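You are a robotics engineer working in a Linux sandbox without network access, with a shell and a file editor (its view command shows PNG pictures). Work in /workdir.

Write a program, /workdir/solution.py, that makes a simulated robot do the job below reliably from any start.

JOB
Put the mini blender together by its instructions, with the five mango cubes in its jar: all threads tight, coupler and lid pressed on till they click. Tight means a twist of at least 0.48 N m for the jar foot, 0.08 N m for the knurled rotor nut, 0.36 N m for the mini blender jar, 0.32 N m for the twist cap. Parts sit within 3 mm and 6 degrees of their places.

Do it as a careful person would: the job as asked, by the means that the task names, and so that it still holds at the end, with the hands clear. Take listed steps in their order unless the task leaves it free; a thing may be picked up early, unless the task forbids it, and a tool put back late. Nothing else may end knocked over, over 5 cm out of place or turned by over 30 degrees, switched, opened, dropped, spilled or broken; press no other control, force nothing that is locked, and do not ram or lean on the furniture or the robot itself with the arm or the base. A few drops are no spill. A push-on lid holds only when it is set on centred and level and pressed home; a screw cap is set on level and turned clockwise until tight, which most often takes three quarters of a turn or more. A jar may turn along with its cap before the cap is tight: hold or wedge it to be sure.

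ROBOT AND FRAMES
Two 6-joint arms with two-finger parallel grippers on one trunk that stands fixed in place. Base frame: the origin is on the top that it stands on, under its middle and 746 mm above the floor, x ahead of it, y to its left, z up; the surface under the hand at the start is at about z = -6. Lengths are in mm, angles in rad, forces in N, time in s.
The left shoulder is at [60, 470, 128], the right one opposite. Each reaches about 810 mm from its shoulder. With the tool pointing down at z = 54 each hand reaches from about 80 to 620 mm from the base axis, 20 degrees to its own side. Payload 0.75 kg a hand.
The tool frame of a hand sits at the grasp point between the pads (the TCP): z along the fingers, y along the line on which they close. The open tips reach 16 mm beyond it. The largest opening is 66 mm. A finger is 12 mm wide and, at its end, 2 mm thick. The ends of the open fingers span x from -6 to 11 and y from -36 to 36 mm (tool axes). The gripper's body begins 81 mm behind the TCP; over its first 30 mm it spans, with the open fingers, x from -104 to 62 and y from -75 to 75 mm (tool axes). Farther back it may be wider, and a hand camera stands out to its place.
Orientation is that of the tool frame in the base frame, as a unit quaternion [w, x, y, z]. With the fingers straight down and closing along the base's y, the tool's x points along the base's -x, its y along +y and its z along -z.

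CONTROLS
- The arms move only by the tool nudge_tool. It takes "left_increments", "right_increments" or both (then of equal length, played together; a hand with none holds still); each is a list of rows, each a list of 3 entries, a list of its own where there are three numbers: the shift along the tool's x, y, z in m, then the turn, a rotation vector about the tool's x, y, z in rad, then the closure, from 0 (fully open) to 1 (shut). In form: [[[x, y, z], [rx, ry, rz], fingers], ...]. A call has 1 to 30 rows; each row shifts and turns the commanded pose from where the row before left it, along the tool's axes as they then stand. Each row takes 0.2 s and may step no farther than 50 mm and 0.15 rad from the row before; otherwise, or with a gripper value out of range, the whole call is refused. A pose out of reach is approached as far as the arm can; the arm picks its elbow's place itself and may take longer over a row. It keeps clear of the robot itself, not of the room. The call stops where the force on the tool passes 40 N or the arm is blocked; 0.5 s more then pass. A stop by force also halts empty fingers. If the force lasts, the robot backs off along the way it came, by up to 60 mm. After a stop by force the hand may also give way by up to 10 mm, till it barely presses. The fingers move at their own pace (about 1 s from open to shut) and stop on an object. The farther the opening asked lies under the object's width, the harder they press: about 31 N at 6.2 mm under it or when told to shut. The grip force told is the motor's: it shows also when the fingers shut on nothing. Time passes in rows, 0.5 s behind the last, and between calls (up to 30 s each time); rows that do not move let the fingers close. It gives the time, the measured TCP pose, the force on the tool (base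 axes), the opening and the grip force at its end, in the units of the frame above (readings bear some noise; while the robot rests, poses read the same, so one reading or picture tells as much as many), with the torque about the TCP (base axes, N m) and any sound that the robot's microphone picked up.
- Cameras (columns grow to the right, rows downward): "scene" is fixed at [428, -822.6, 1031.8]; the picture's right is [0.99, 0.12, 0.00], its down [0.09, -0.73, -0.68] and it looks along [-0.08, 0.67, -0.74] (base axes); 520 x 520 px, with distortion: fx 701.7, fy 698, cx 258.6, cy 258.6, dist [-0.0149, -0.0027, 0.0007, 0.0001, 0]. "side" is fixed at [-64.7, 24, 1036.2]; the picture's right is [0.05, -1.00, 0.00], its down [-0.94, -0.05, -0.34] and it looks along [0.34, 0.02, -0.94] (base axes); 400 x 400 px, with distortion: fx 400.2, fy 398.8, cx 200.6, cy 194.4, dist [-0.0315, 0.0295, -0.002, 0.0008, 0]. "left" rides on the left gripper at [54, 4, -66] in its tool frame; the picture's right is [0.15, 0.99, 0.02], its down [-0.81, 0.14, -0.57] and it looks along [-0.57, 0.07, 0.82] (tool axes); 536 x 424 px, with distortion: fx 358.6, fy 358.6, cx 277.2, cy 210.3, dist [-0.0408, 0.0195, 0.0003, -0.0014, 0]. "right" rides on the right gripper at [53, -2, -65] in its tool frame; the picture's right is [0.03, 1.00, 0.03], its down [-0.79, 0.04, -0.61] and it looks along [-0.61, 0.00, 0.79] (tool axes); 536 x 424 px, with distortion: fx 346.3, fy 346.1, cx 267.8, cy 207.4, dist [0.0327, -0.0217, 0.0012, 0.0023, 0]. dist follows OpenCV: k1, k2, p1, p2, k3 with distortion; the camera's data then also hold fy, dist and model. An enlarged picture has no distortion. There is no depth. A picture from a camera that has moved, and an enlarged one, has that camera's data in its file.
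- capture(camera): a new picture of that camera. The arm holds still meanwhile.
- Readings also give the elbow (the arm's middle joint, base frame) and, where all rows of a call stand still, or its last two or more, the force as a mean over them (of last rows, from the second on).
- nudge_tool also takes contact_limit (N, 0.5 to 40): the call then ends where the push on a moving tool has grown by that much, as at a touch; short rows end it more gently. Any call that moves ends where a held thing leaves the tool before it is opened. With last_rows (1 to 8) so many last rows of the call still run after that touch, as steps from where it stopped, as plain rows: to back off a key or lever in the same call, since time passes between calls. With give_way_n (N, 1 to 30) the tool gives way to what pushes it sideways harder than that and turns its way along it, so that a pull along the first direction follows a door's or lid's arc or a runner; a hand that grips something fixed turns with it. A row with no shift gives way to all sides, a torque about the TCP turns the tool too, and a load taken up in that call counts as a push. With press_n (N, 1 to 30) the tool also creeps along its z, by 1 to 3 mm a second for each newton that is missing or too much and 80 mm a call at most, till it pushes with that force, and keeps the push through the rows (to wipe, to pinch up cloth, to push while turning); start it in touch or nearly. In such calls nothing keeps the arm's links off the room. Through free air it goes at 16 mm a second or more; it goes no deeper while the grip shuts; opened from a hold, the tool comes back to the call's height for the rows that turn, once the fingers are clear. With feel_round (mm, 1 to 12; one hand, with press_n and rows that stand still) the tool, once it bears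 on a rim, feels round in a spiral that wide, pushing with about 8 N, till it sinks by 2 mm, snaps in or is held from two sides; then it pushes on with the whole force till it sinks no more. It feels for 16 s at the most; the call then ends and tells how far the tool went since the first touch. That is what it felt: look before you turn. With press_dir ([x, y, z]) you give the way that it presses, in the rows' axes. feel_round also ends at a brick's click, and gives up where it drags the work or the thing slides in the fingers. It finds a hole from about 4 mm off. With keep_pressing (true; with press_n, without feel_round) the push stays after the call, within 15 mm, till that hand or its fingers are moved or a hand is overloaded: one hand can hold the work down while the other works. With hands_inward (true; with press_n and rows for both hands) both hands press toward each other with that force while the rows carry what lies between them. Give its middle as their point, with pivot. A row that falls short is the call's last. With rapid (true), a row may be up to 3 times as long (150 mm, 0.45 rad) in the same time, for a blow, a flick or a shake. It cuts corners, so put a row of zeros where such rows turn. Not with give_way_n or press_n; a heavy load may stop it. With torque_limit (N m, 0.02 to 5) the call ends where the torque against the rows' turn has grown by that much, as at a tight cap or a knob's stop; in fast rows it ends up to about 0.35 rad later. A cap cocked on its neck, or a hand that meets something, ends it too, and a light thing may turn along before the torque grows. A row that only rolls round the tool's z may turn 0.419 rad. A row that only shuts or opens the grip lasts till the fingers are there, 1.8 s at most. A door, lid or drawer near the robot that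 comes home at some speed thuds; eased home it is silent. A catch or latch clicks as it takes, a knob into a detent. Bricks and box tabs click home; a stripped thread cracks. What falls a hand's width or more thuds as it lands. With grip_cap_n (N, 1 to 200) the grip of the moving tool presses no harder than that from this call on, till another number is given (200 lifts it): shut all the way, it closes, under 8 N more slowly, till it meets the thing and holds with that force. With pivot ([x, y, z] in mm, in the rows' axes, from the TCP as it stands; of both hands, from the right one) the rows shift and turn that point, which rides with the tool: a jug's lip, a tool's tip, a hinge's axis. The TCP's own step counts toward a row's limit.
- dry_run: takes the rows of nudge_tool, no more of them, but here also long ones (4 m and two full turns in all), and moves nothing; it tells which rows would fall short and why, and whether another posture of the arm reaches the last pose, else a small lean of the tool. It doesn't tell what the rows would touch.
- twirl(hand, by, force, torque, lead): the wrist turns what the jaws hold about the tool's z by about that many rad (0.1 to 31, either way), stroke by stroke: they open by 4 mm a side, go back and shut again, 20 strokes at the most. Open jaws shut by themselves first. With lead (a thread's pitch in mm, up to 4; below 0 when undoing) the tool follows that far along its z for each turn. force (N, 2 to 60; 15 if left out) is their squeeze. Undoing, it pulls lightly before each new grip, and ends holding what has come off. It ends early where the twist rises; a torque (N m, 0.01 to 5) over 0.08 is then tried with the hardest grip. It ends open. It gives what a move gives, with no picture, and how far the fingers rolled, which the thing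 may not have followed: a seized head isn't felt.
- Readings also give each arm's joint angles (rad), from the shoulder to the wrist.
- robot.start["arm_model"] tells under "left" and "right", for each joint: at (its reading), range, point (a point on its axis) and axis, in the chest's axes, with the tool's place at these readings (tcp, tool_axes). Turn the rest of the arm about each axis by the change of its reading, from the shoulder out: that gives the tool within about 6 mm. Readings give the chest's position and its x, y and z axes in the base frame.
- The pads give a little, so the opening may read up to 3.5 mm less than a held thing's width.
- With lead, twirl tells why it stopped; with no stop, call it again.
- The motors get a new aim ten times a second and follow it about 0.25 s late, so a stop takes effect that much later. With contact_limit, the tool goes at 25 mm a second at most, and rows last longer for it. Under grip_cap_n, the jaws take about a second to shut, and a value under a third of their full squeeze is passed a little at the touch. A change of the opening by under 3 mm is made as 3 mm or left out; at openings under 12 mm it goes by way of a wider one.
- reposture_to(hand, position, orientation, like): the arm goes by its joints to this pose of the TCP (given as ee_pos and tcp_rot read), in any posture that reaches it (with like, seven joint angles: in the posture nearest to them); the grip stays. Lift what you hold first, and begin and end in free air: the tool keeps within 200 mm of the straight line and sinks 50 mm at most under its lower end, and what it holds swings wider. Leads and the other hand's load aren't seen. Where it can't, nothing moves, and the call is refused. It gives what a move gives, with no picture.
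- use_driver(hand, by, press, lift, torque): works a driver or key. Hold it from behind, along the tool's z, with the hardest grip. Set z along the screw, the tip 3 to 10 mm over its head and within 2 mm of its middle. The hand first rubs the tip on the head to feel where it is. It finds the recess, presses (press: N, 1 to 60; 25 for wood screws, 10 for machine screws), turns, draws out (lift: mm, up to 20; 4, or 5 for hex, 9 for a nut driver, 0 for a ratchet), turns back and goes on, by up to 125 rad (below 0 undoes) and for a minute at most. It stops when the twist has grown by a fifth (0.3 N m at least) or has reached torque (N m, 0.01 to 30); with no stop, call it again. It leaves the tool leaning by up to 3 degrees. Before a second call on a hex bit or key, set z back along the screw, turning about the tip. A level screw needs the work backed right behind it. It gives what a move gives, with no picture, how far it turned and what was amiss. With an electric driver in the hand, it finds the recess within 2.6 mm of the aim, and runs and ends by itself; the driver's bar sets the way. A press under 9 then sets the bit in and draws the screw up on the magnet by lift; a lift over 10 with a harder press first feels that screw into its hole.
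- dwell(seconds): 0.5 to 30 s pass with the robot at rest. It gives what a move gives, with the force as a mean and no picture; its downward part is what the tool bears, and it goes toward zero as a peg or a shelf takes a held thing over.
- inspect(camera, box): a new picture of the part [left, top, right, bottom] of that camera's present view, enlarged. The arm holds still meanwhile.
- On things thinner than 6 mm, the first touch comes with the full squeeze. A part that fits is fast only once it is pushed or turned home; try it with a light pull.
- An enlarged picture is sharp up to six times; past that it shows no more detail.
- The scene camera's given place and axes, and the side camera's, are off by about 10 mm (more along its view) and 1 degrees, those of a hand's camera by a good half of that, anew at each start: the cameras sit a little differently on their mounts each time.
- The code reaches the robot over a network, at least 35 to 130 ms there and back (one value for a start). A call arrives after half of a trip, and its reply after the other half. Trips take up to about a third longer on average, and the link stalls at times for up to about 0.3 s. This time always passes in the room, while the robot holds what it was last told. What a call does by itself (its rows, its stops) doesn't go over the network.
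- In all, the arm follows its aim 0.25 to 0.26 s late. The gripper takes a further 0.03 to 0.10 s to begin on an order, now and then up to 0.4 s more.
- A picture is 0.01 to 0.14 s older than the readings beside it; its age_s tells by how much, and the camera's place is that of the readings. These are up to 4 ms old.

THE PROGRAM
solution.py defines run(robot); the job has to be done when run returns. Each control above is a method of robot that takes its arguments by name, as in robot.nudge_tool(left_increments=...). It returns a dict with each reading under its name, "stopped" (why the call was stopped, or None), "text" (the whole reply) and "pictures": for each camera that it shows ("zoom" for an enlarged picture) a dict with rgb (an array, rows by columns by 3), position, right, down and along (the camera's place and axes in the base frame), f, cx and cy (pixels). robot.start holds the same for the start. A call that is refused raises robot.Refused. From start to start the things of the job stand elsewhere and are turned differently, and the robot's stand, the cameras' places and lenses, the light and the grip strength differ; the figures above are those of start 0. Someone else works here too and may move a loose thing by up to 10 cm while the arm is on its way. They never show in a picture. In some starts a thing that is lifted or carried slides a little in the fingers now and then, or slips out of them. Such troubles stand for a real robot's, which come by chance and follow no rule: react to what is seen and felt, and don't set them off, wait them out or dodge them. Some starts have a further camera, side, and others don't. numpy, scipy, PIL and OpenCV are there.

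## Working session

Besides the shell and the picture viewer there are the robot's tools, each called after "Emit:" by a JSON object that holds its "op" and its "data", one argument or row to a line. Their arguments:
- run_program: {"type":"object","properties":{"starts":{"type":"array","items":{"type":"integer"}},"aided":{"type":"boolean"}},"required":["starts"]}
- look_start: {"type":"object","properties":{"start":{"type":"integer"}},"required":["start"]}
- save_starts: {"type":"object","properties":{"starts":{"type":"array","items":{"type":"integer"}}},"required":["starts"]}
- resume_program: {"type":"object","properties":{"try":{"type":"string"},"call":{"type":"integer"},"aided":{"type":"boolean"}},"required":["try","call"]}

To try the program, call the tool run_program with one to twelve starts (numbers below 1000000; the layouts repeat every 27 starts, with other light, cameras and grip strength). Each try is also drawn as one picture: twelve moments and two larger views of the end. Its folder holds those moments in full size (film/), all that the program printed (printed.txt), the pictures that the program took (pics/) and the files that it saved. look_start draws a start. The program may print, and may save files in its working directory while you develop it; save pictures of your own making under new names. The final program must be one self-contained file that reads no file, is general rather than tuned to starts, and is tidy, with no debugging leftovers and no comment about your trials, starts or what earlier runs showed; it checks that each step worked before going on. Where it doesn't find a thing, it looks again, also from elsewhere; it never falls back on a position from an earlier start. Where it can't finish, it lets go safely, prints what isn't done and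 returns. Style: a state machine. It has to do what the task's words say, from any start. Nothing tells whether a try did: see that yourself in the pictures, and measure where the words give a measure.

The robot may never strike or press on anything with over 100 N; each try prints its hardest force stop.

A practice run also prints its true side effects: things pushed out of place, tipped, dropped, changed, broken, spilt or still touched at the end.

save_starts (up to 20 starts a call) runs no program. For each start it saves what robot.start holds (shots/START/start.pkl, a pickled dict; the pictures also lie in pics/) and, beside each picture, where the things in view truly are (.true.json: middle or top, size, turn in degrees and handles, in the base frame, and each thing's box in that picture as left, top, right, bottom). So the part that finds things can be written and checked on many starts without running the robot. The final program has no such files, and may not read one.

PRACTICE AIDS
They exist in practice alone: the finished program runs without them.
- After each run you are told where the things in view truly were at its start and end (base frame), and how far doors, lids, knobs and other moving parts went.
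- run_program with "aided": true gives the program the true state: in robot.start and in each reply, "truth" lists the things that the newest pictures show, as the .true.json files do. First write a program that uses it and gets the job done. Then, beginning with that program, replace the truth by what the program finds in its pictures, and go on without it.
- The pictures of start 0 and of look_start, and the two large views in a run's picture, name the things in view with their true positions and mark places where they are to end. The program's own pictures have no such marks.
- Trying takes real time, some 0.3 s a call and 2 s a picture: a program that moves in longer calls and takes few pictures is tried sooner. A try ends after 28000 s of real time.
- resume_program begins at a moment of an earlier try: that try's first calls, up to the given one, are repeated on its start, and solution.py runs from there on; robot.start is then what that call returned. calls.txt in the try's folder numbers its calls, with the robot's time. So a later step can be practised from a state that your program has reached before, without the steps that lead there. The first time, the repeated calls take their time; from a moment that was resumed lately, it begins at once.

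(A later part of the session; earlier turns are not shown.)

View /tmp/m0.png

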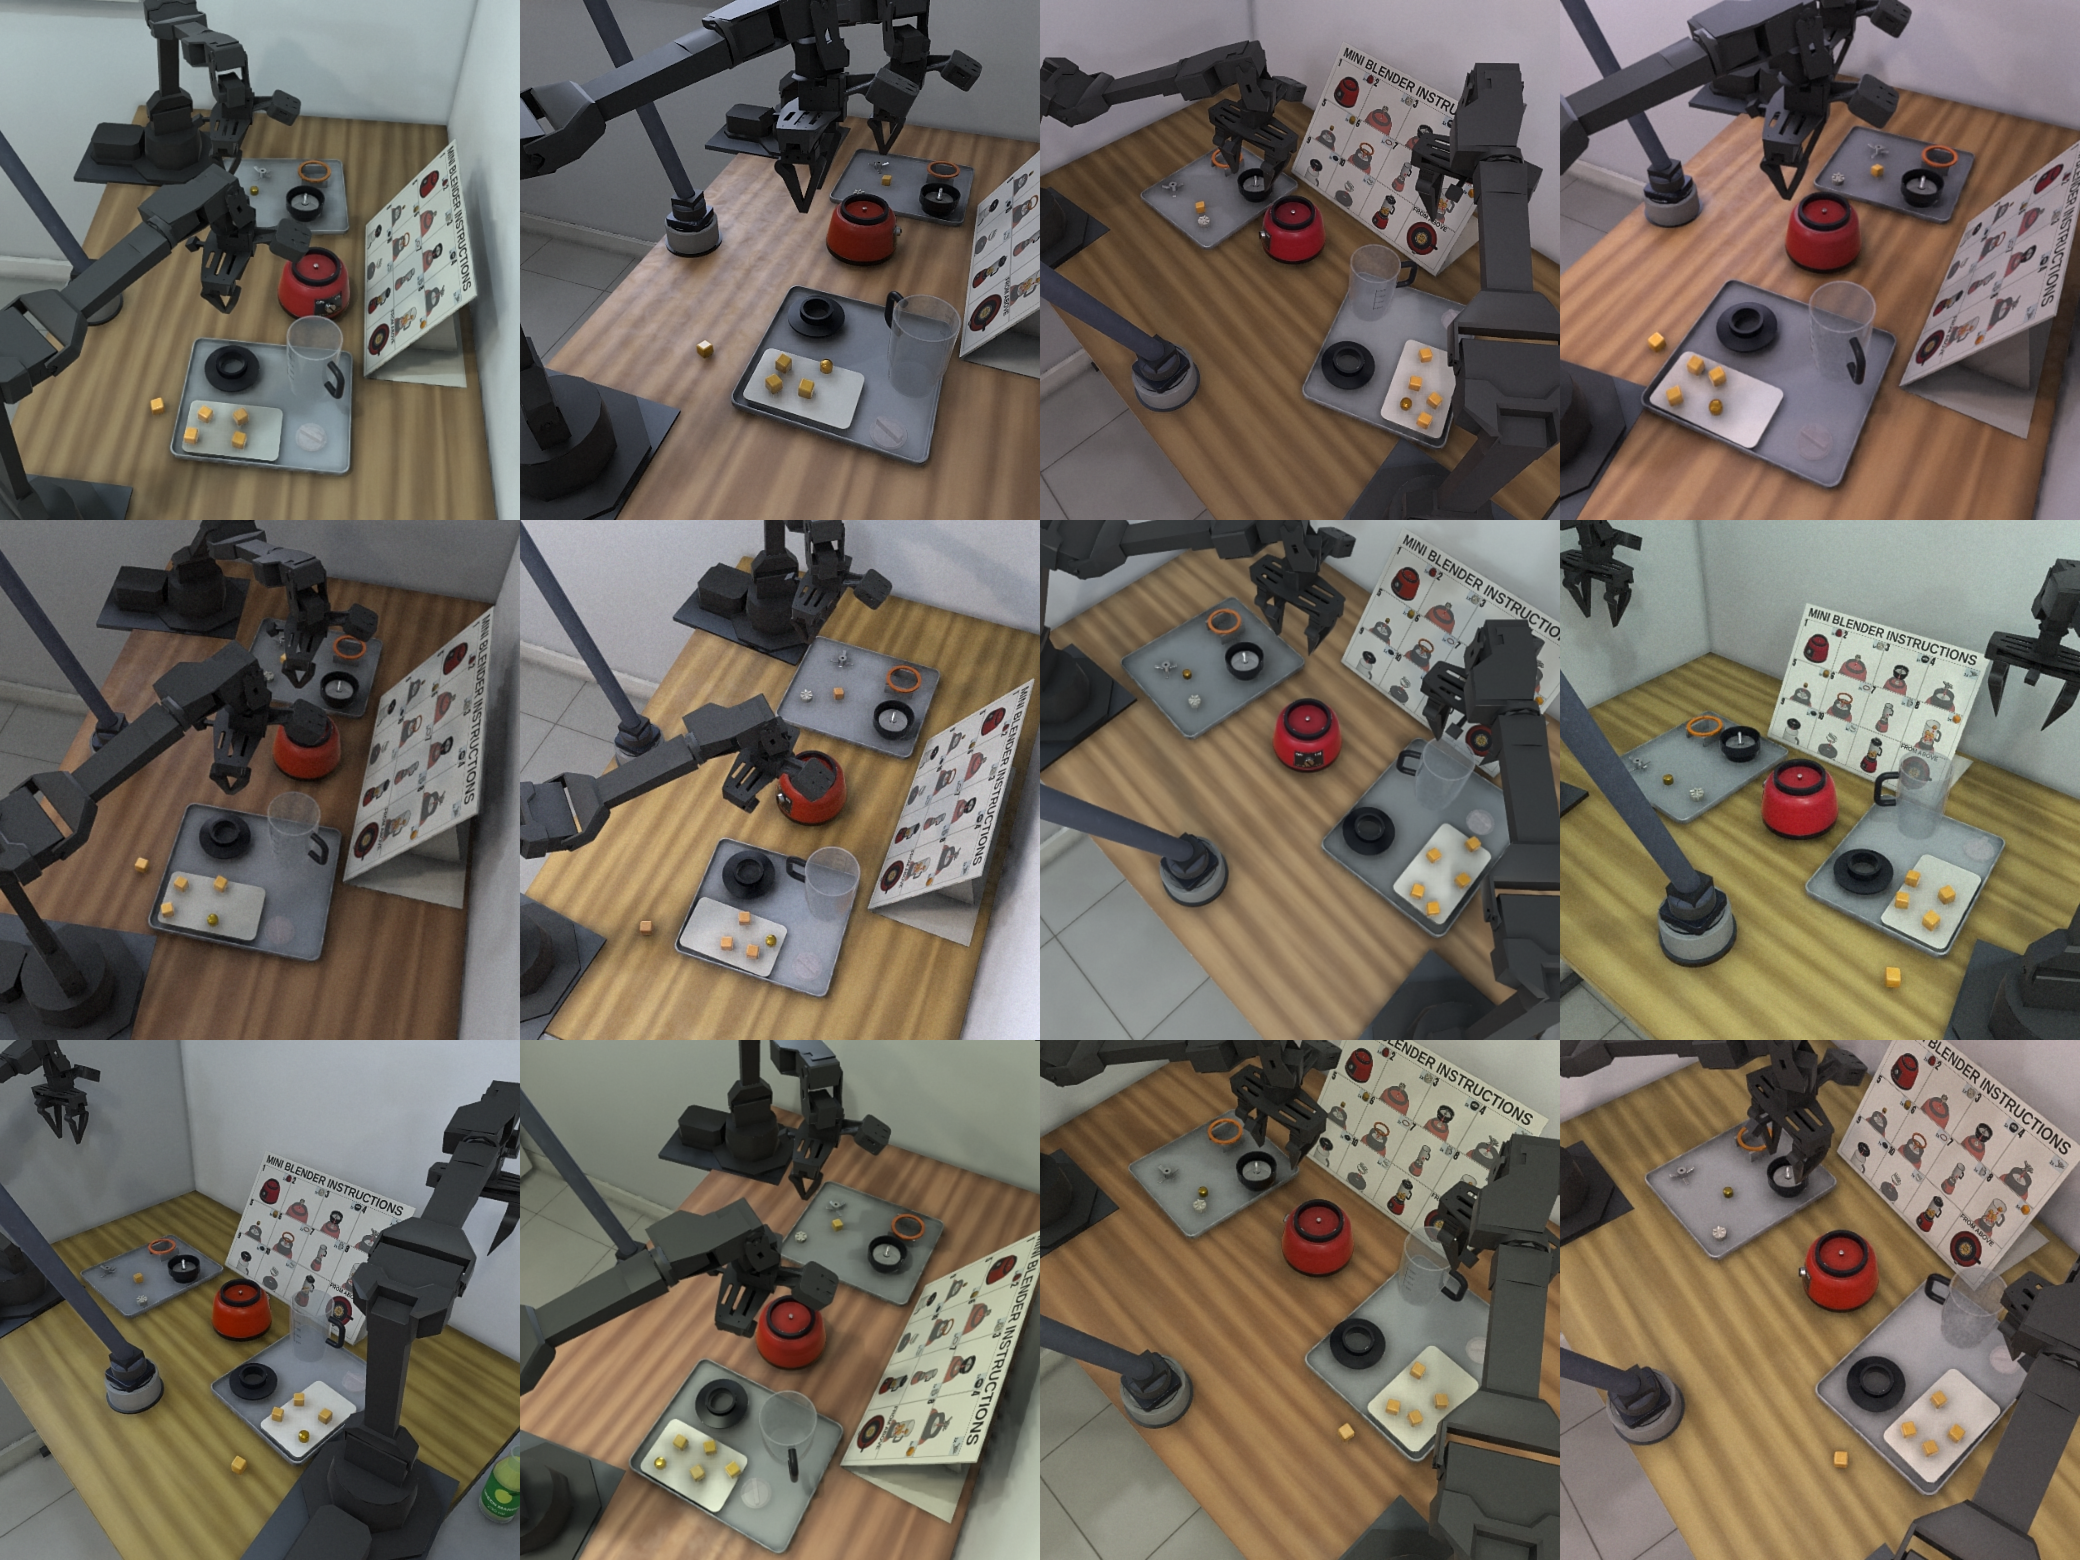

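View /tmp/m1.png

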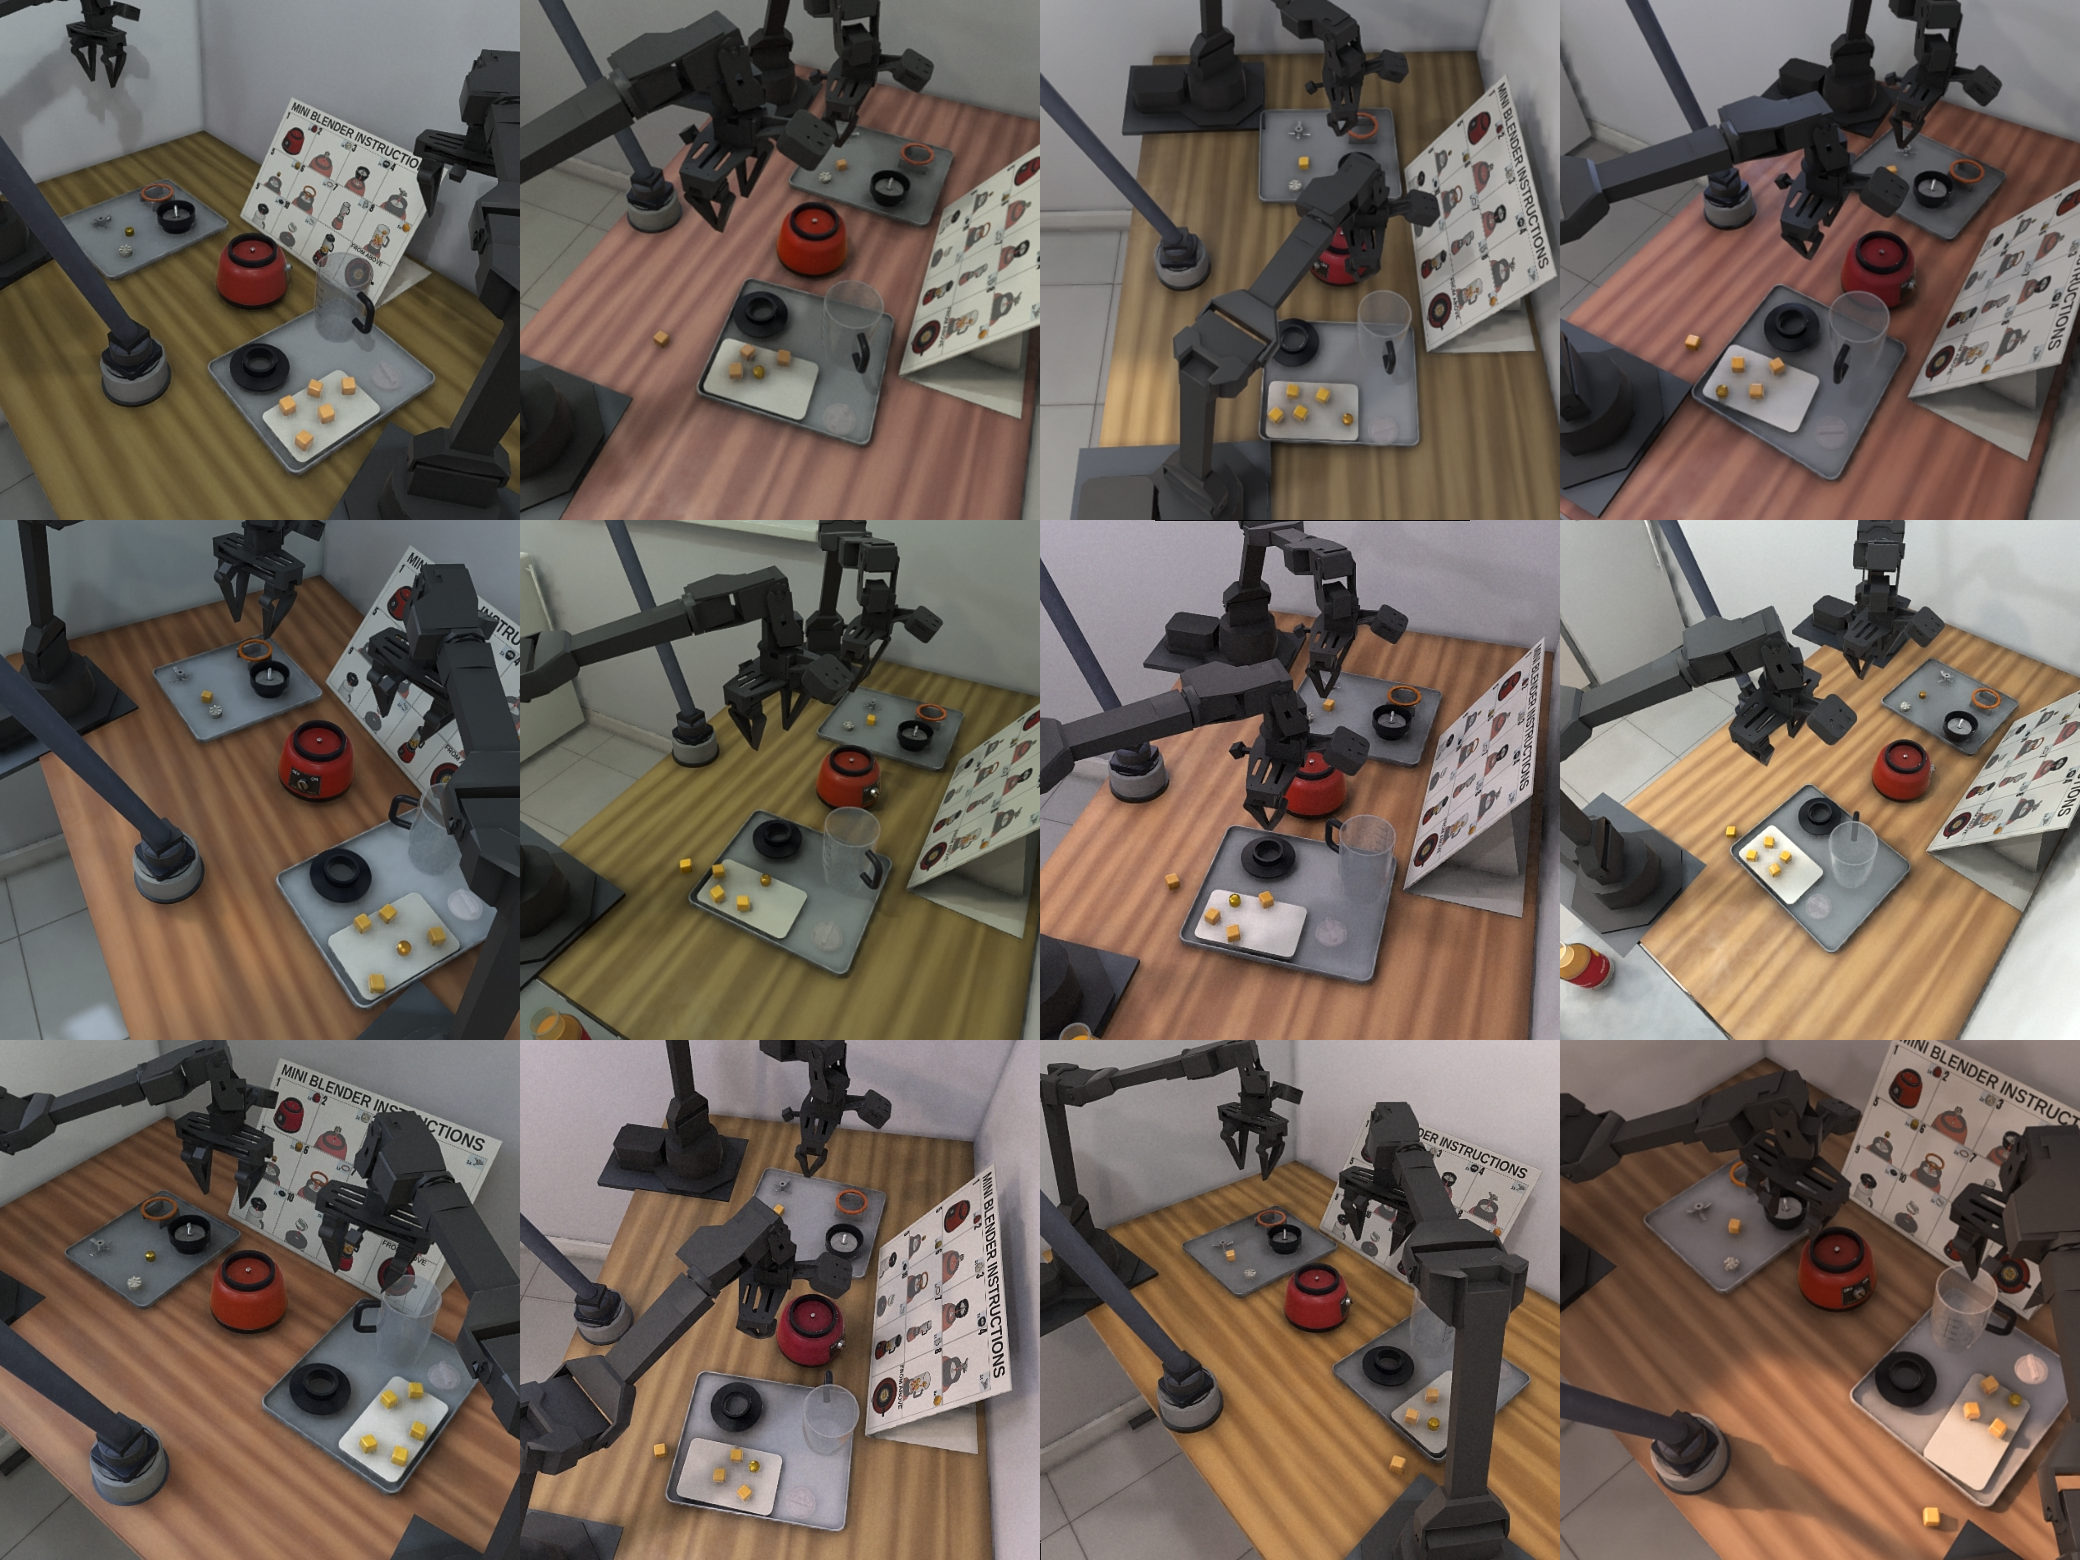

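```bash
cd /workdir; cat > /tmp/a.py <<'E'
import json,glob,numpy as np,pickle,collections
D=collections.defaultdict(list)
for s in range(40):
    T={}
    for f in glob.glob(f'shots/{s}/pics/*.true.json'):
        for t in json.load(open(f))['things']:
            T[(t['name'],tuple(t.get('centre',t.get('top',[0]))))]=t
    for t in T.values(): D[t['name']].append((s,t))
    st=pickle.load(open(f'shots/{s}/start.pkl','rb'))
    print(s,list(st['pictures']),st['left_ee_pos'],st['right_ee_pos'],[ (p['rgb'].shape[:2],p['f']) for p in st['pictures'].values()][:3])
np.set_printoptions(suppress=True,linewidth=200)
for n,L in D.items():
    try:
        c=np.array([t['centre'] for s,t in L]); z=np.array([t['size'] for s,t in L])
        print(n,len(L),'c',c.min(0),c.max(0),'size',z.min(0),z.max(0),'tilt',set(t['tilt'] for s,t in L), set(k for s,t in L for k in t)-{'name','centre','size','yaw','tilt','foot_top_z','box'})
    except Exception as e: print(n,L[0])
E
python3 /tmp/a.py
```

```text
0 ['scene', 'right', 'left', 'side'] [266.8, 110.4, 292.4] [306.1, -175.0, 273.5] [((520, 520), 701.7), ((424, 536), 346.3), ((424, 536), 358.6)]
1 ['scene', 'right', 'left', 'side'] [344.9, 73.8, 241.9] [292.8, -196.1, 291.1] [((520, 520), 530.7), ((424, 536), 299.2), ((424, 536), 362.5)]
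2 ['scene', 'right', 'left', 'side'] [285.3, 35.5, 245.4] [327.4, -299.1, 324.8] [((520, 520), 548.6), ((424, 536), 327.6), ((424, 536), 331.6)]
3 ['scene', 'right', 'left', 'side'] [279.9, 69.4, 272.3] [314.7, -158.8, 270.0] [((520, 520), 550.9), ((424, 536), 289.0), ((424, 536), 335.3)]
4 ['scene', 'right', 'left', 'side'] [347.8, 55.1, 244.2] [281.0, -213.7, 302.2] [((520, 520), 708.7), ((424, 536), 356.6), ((424, 536), 332.0)]
5 ['scene', 'right', 'left', 'side'] [286.5, 207.6, 309.1] [338.2, -100.3, 242.3] [((520, 520), 708.7), ((424, 536), 356.2), ((424, 536), 338.2)]
6 ['scene', 'right', 'left', 'side'] [342.1, 84.3, 238.6] [349.6, -227.8, 239.8] [((520, 520), 556.8), ((424, 536), 341.2), ((424, 536), 311.1)]
7 ['scene', 'right', 'left', 'side'] [395.4, 469.0, 234.6] [401.3, -331.4, 238.9] [((520, 520), 578.2), ((424, 536), 353.3), ((424, 536), 310.6)]
8 ['scene', 'right', 'left', 'side'] [300.5, 469.8, 324.7] [325.8, -461.1, 338.1] [((520, 520), 495.6), ((424, 536), 310.2), ((424, 536), 338.6)]
9 ['scene', 'right', 'left', 'side'] [317.8, 153.0, 247.0] [325.1, -139.6, 246.4] [((520, 520), 512.3), ((424, 536), 319.4), ((424, 536), 337.4)]
10 ['scene', 'right', 'left', 'side'] [341.6, 86.9, 244.5] [361.9, -267.6, 268.8] [((520, 520), 591.1), ((424, 536), 302.1), ((424, 536), 356.7)]
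11 ['scene', 'right', 'left', 'side'] [341.1, 88.8, 245.6] [386.4, -346.5, 247.3] [((520, 520), 603.4), ((424, 536), 330.4), ((424, 536), 315.8)]
12 ['scene', 'right', 'left', 'side'] [396.0, 470.9, 269.6] [332.1, -338.6, 274.7] [((520, 520), 544.6), ((424, 536), 324.8), ((424, 536), 325.9)]
13 ['scene', 'right', 'left', 'side'] [341.9, 83.2, 242.9] [281.7, -213.8, 312.9] [((520, 520), 532.4), ((424, 536), 291.5), ((424, 536), 359.7)]
14 ['scene', 'right', 'left', 'side'] [311.9, 164.9, 240.1] [319.5, -147.9, 240.2] [((520, 520), 701.7), ((424, 536), 322.5), ((424, 536), 292.5)]
15 ['scene', 'right', 'left', 'side'] [335.2, 107.9, 240.9] [303.6, -179.8, 242.5] [((520, 520), 523.2), ((424, 536), 285.4), ((424, 536), 304.1)]
16 ['scene', 'right', 'left', 'side'] [267.9, 106.1, 288.5] [317.9, -153.2, 244.8] [((520, 520), 569.6), ((424, 536), 377.7), ((424, 536), 311.8)]
17 ['scene', 'right', 'left', 'side'] [332.7, 116.1, 239.0] [320.7, -147.8, 265.4] [((520, 520), 460.8), ((424, 536), 325.5), ((424, 536), 318.7)]
18 ['scene', 'right', 'left', 'side'] [342.1, 83.7, 236.4] [347.9, -230.0, 237.7] [((520, 520), 723.0), ((424, 536), 343.7), ((424, 536), 354.1)]
19 ['scene', 'right', 'left', 'side'] [283.0, 55.3, 281.0] [282.5, -212.6, 314.2] [((520, 520), 422.5), ((424, 536), 306.0), ((424, 536), 292.9)]
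20 ['scene', 'right', 'left', 'side'] [344.7, 72.9, 247.5] [306.4, -176.0, 248.4] [((520, 520), 616.0), ((424, 536), 299.3), ((424, 536), 302.8)]
21 ['scene', 'right', 'left', 'side'] [368.6, 267.0, 245.1] [345.8, -69.3, 243.2] [((520, 520), 516.2), ((424, 536), 329.5), ((424, 536), 297.9)]
22 ['scene', 'right', 'left', 'side'] [313.7, 161.6, 278.3] [332.3, -117.3, 238.7] [((520, 520), 502.3), ((424, 536), 368.8), ((424, 536), 306.9)]
23 ['scene', 'right', 'left', 'side'] [287.2, 25.0, 246.2] [326.1, -261.4, 291.9] [((520, 520), 599.6), ((424, 536), 317.0), ((424, 536), 335.0)]
24 ['scene', 'right', 'left', 'side'] [349.5, 45.9, 246.9] [307.5, -173.0, 286.6] [((520, 520), 701.7), ((424, 536), 338.0), ((424, 536), 290.8)]
25 ['scene', 'right', 'left', 'side'] [346.6, 65.0, 242.4] [327.5, -259.3, 244.2] [((520, 520), 593.7), ((424, 536), 304.8), ((424, 536), 281.3)]
26 ['scene', 'right', 'left', 'side'] [331.8, 118.4, 241.4] [339.1, -243.7, 242.7] [((520, 520), 569.2), ((424, 536), 308.7), ((424, 536), 326.9)]
27 ['scene', 'right', 'left', 'side'] [333.3, 114.3, 242.7] [350.7, -225.6, 244.2] [((520, 520), 557.9), ((424, 536), 345.8), ((424, 536), 328.2)]
28 ['scene', 'right', 'left', 'side'] [342.5, 83.9, 242.1] [350.9, -223.5, 243.2] [((520, 520), 522.3), ((424, 536), 342.2), ((424, 536), 343.9)]
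29 ['scene', 'right', 'left', 'side'] [348.3, 51.3, 245.3] [273.1, -224.3, 325.6] [((520, 520), 251.1), ((424, 536), 290.6), ((424, 536), 336.3)]
30 ['scene', 'right', 'left', 'side'] [332.9, 116.4, 246.9] [300.0, -186.6, 294.9] [((520, 520), 566.5), ((424, 536), 326.7), ((424, 536), 295.8)]
31 ['scene', 'right', 'left', 'side'] [281.9, 59.5, 276.2] [321.6, -266.4, 293.9] [((520, 520), 701.7), ((424, 536), 294.8), ((424, 536), 297.8)]
32 ['scene', 'right', 'left', 'side'] [354.6, 220.4, 243.8] [344.6, -77.1, 242.1] [((520, 520), 531.0), ((424, 536), 293.5), ((424, 536), 285.5)]
33 ['scene', 'right', 'left', 'side'] [285.1, 42.2, 264.2] [341.6, -239.9, 239.3] [((520, 520), 708.7), ((424, 536), 298.8), ((424, 536), 345.3)]
34 ['scene', 'right', 'left', 'side'] [287.1, 26.5, 237.5] [310.2, -281.2, 299.7] [((520, 520), 271.6), ((424, 536), 358.8), ((424, 536), 347.8)]
35 ['scene', 'right', 'left', 'side'] [394.9, 469.1, 203.2] [296.9, -363.3, 350.4] [((520, 520), 531.0), ((424, 536), 350.4), ((424, 536), 340.4)]
36 ['scene', 'right', 'left', 'side'] [315.6, 157.7, 246.8] [322.2, -145.2, 246.4] [((520, 520), 581.4), ((424, 536), 310.1), ((424, 536), 325.9)]
37 ['scene', 'right', 'left', 'side'] [347.1, 64.5, 243.9] [343.3, -237.1, 245.9] [((520, 520), 487.2), ((424, 536), 360.7), ((424, 536), 314.2)]
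38 ['scene', 'right', 'left', 'side'] [344.8, 72.4, 245.4] [313.3, -276.9, 298.9] [((520, 520), 534.9), ((424, 536), 321.7), ((424, 536), 290.4)]
39 ['scene', 'right', 'left', 'side'] [395.9, 470.9, 267.7] [337.8, -328.1, 272.9] [((520, 520), 595.9), ((424, 536), 336.2), ((424, 536), 305.1)]
mini blender base 40 c [280. -47.  37.] [422.  88.  48.] size [130. 130.  93.] [139. 139. 100.] tilt {0} set()
four-winged rotor 39 c [242. 305.   2.] [352. 427.  11.] size [48. 50. 15.] [52. 54. 16.] tilt {0} set()
sealing ring 40 c [383. 283.  20.] [492. 428.  30.] size [70. 70.  4.] [75. 75.  4.] tilt {0} set()
mango cube 199 c [ -18. -379.    1.] [409. 345.  22.] size [20. 19. 20.] [22. 21. 21.] tilt {0} set()
drive coupler 40 c [202. 179.   2.] [308. 288.  11.] size [24. 24. 15.] [26. 26. 16.] tilt {0} set()
jar foot 40 c [344. 184.  19.] [467. 316.  29.] size [79. 79. 48.] [85. 85. 52.] tilt {0} {'handles'}
knurled rotor nut 40 c [  88. -369.    2.] [427. 364.  19.] size [18. 18. 15.] [20. 20. 17.] tilt {0} set()
mini blender jar 40 c [ 282. -250.   58.] [ 471. -123.   70.] size [122.  85. 125.] [131.  92. 134.] tilt {0} {'handles'}
mini blender lid 40 c [ 128. -227.   10.] [ 331. -122.   19.] size [91. 91. 30.] [98. 98. 32.] tilt {0} {'handles'}
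twist cap 40 c [ 234. -371.    8.] [ 502. -243.   17.] size [48. 48. 26.] [52. 52. 28.] tilt {0, 1} {'handles'}
small fruit board 26 c [ 211. -349.   -2.] [ 363. -244.    8.] size [ 96. 157.   7.] [104. 169.   8.] tilt {0} set()
blender jar tray 37 c [ 182. -279.   -3.] [ 398. -180.    7.] size [232. 269.  13.] [264. 300.  15.] tilt {0} set()
mini blender leaflet 5 c [547. -73. 114.] [613.   0. 140.] size [391. 180. 247.] [451. 207. 285.] tilt {0} set()
green mango bottle 1 c [ 157. -637.   66.] [ 157. -637.   66.] size [ 51.  51. 139.] [ 51.  51. 139.] tilt {0} set()
blender parts tray 13 c [305. 252.   5.] [404. 348.  13.] size [237. 275.  27.] [262. 304.  29.] tilt {0} set()
```

```bash
cd /workdir; cat > solution.py <<'E'
import numpy as np
from PIL import Image
def run(robot):
    print(robot.start.get('truth'))
    print([a for a in dir(robot) if not a.startswith('_')])
    for i,box in enumerate([(200,75,430,305),(215,100,325,210),(315,120,425,230),(200,170,310,280),(290,185,400,295),(110,180,210,280),(50,210,150,310),(190,225,290,325),(300,220,410,330),(260,310,350,400),(390,300,450,360)]):
        r=robot.inspect(camera='scene',box=list(box))
    print(r['text'])
    print({k:v for k,v in r['pictures']['zoom'].items() if k!='rgb'}, r['pictures']['zoom']['rgb'].shape)
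E
```

```text
(no output)
```

Emit:
{"op": "run_program", "data": {
  "starts": [7],
  "aided": true
}}

```text
start 7: the program ran to its end; ended at 1 s after 11 calls; force stops 0; side effects: none; picture: runs/003_start7/film.png
truly, at the start (base frame, mm): mini blender base middle [294.0, -11.0, 39.0], turned 177.0 degrees; four-winged rotor middle [276.0, 337.0, 2.0], turned 75.0 degrees; sealing ring middle [427.0, 283.0, 20.0], turned 52.0 degrees; mango cube middle [159.0, -295.0, 12.0], turned 159.0 degrees; mango cube middle [176.0, -244.0, 12.0], turned -73.0 degrees; mango cube middle [216.0, -302.0, 12.0], turned 142.0 degrees; mango cube middle [225.0, -244.0, 12.0], turned -2.0 degrees; mango cube middle [54.0, -276.0, 1.0], turned -156.0 degrees; drive coupler middle [250.0, 180.0, 2.0], turned -131.0 degrees; jar foot middle [408.0, 184.0, 19.0], turned -74.0 degrees; knurled rotor nut middle [263.0, 254.0, 2.0], turned -76.0 degrees; mini blender jar middle [354.0, -190.0, 60.0], turned 122.0 degrees; mini blender lid middle [209.0, -168.0, 10.0], turned 120.0 degrees; twist cap middle [342.0, -320.0, 8.0], turned 164.0 degrees; blender jar tray middle [263.0, -228.0, -3.0], turned -95.0 degrees; small fruit board middle [211.0, -283.0, -2.0], turned 85.0 degrees
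truly, at the end (base frame, mm): mini blender base middle [294.0, -11.0, 39.0], turned 177.0 degrees; four-winged rotor middle [276.0, 337.0, 2.0], turned 75.0 degrees; sealing ring middle [427.0, 283.0, 20.0], turned 52.0 degrees; mango cube middle [159.0, -295.0, 12.0], turned 159.0 degrees; mango cube middle [176.0, -244.0, 12.0], turned -73.0 degrees; mango cube middle [216.0, -302.0, 12.0], turned 142.0 degrees; mango cube middle [225.0, -244.0, 12.0], turned -2.0 degrees; mango cube middle [54.0, -276.0, 1.0], turned -156.0 degrees; drive coupler middle [250.0, 180.0, 2.0], turned -131.0 degrees; jar foot middle [408.0, 184.0, 19.0], turned -74.0 degrees; knurled rotor nut middle [263.0, 254.0, 2.0], turned -76.0 degrees; mini blender jar middle [354.0, -190.0, 60.0], turned 122.0 degrees; mini blender lid middle [209.0, -168.0, 10.0], turned 120.0 degrees; twist cap middle [342.0, -320.0, 8.0], turned 164.0 degrees; blender jar tray middle [263.0, -228.0, -3.0], turned -95.0 degrees; small fruit board middle [211.0, -283.0, -2.0], turned 85.0 degrees
, 'size': [51.0, 52.0, 16.0], 'yaw': 75.0, 'tilt': 0, 'foot_top_z': [-6.0, 10.0]}, {'name': 'sealing ring', 'centre': [427.0, 283.0, 20.0], 'size': [73.0, 73.0, 4.0], 'yaw': 52.0, 'tilt': 0, 'foot_top_z': [18.0, 22.0]}, {'name': 'mango cube', 'centre': [159.0, -295.0, 12.0], 'size': [21.0, 20.0, 21.0], 'yaw': 159.0, 'tilt': 0, 'foot_top_z': [2.0, 23.0]}, {'name': 'mango cube', 'centre': [176.0, -244.0, 12.0], 'size': [21.0, 20.0, 21.0], 'yaw': -73.0, 'tilt': 0, 'foot_top_z': [2.0, 23.0]}, {'name': 'mango cube', 'centre': [216.0, -302.0, 12.0], 'size': [21.0, 20.0, 21.0], 'yaw': 142.0, 'tilt': 0, 'foot_top_z': [2.0, 23.0]}, {'name': 'mango cube', 'centre': [225.0, -244.0, 12.0], 'size': [21.0, 20.0, 21.0], 'yaw': -2.0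, 'tilt': 0, 'foot_top_z': [2.0, 23.0]}, {'name': 'mango cube', 'centre': [54.0, -276.0, 1.0], 'size': [21.0, 20.0, 21.0], 'yaw': -156.0, 'tilt': 0, 'foot_top_z': [-10.0, 11.0]}, {'name': 'drive coupler', 'centre': [250.0, 180.0, 2.0], 'size': [25.0, 25.0, 15.0], 'yaw': -131.0, 'tilt': 0, 'foot_top_z': [-6.0, 9.0]}, {'name': 'jar foot', 'centre': [408.0, 184.0, 19.0], 'size': [83.0, 83.0, 50.0], 'yaw': -74.0, 'tilt': 0, 'foot_top_z': [-6.0, 45.0], 'handles': [[419.0, 146.0, 28.0]]}, {'name': 'knurled rotor nut', 'centre': [263.0, 254.0, 2.0], 'size': [19.0, 19.0, 16.0], 'yaw': -76.0, 'tilt': 0, 'foot_top_z': [-6.0, 10.0]}, {'name': 'mini blender jar', 'centre': [354.0, -190.0, 60.0], 'size': [127.0, 89.0, 131.0], 'yaw': 122.0, 'tilt': 0, 'foot_top_z': [-6.0, 125.0], 'handles': [[323.0, -142.0, 80.0]]}, {'name': 'mini blender lid', 'centre': [209.0, -168.0, 10.0], 'size': [95.0, 95.0, 31.0], 'yaw': 120.0, 'tilt': 0, 'foot_top_z': [-6.0, 25.0], 'handles': [[209.0, -168.0, 19.0]]}, {'name': 'twist cap', 'centre': [342.0, -320.0, 8.0], 'size': [50.0, 50.0, 27.0], 'yaw': 164.0, 'tilt': 0, 'foot_top_z': [-6.0, 22.0], 'handles': [[342.0, -320.0, 16.0]]}, {'name': 'blender jar tray', 'centre': [263.0, -228.0, -3.0], 'size': [236.0, 280.0, 14.0], 'yaw': -95.0, 'tilt': 0, 'foot_top_z': [-10.0, 5.0]}, {'name': 'small fruit board', 'centre': [211.0, -283.0, -2.0], 'size': [102.0, 166.0, 8.0], 'yaw': 85.0, 'tilt': 0, 'foot_top_z': [-6.0, 2.0]}]
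['Refused', 'start']
8.67 times; it has an f, cx and cy of its own
{'position': array([-403.4, -368.6,  682.7]), 'right': array([ 0.4308, -0.9024,  0.    ]), 'down': array([-0.5705, -0.2723, -0.7748]), 'along': array([ 0.6993,  0.3338, -0.6321]), 'f': 5013.3, 'cx': -1100.9, 'cy': -230.1, 'age_s': 0.04} (520, 520, 3)
```

```bash
cd /workdir; ls runs/003_start7 runs/003_start7/pics; cat runs/003_start7/calls.txt | head -5; mkdir -p tools; cat > tools/mont.py <<'E'
#!/usr/bin/env python3
import sys
from PIL import Image, ImageDraw
# mont.py out cols scale files...
out,cols,sc=sys.argv[1],int(sys.argv[2]),float(sys.argv[3])
fs=sys.argv[4:]
ims=[Image.open(f).convert('RGB') for f in fs]
w=int(max(i.width for i in ims)*sc);h=int(max(i.height for i in ims)*sc)
W=Image.new('RGB',(w*min(cols,len(ims)),h*((len(ims)+cols-1)//cols)))
for k,(i,f) in enumerate(zip(ims,fs)):
    i=i.resize((int(i.width*sc),int(i.height*sc)),Image.LANCZOS)
    ImageDraw.Draw(i).text((2,2),'/'.join(p for p in f.split('/') if p not in('runs','pics'))[-34:-4],fill=(255,255,0))
    W.paste(i,(w*(k%cols),h*(k//cols)))
W.save(out)
E
chmod +x tools/mont.py; f=($(ls runs/003_start7/pics/*zoom*.png)); tools/mont.py /tmp/m.png 2 1.5 ${f[@]:1:4};  tools/mont.py /tmp/m2.png 3 1 ${f[@]:5:6}
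```

```text
runs/003_start7:
calls.txt
film
film.png
pics
printed.txt
solution.py

runs/003_start7/pics:
000_left.json
000_left.png
000_right.json
000_right.png
000_scene.json
000_scene.png
000_side.json
000_side.png
001_zoom.json
001_zoom.png
002_zoom.json
002_zoom.png
003_zoom.json
003_zoom.png
004_zoom.json
004_zoom.png
005_zoom.json
005_zoom.png
006_zoom.json
006_zoom.png
007_zoom.json
007_zoom.png
008_zoom.json
008_zoom.png
009_zoom.json
009_zoom.png
010_zoom.json
010_zoom.png
011_zoom.json
011_zoom.png
1 0.1 s inspect
2 0.1 s inspect
3 0.2 s inspect
4 0.3 s inspect
5 0.3 s inspect
```

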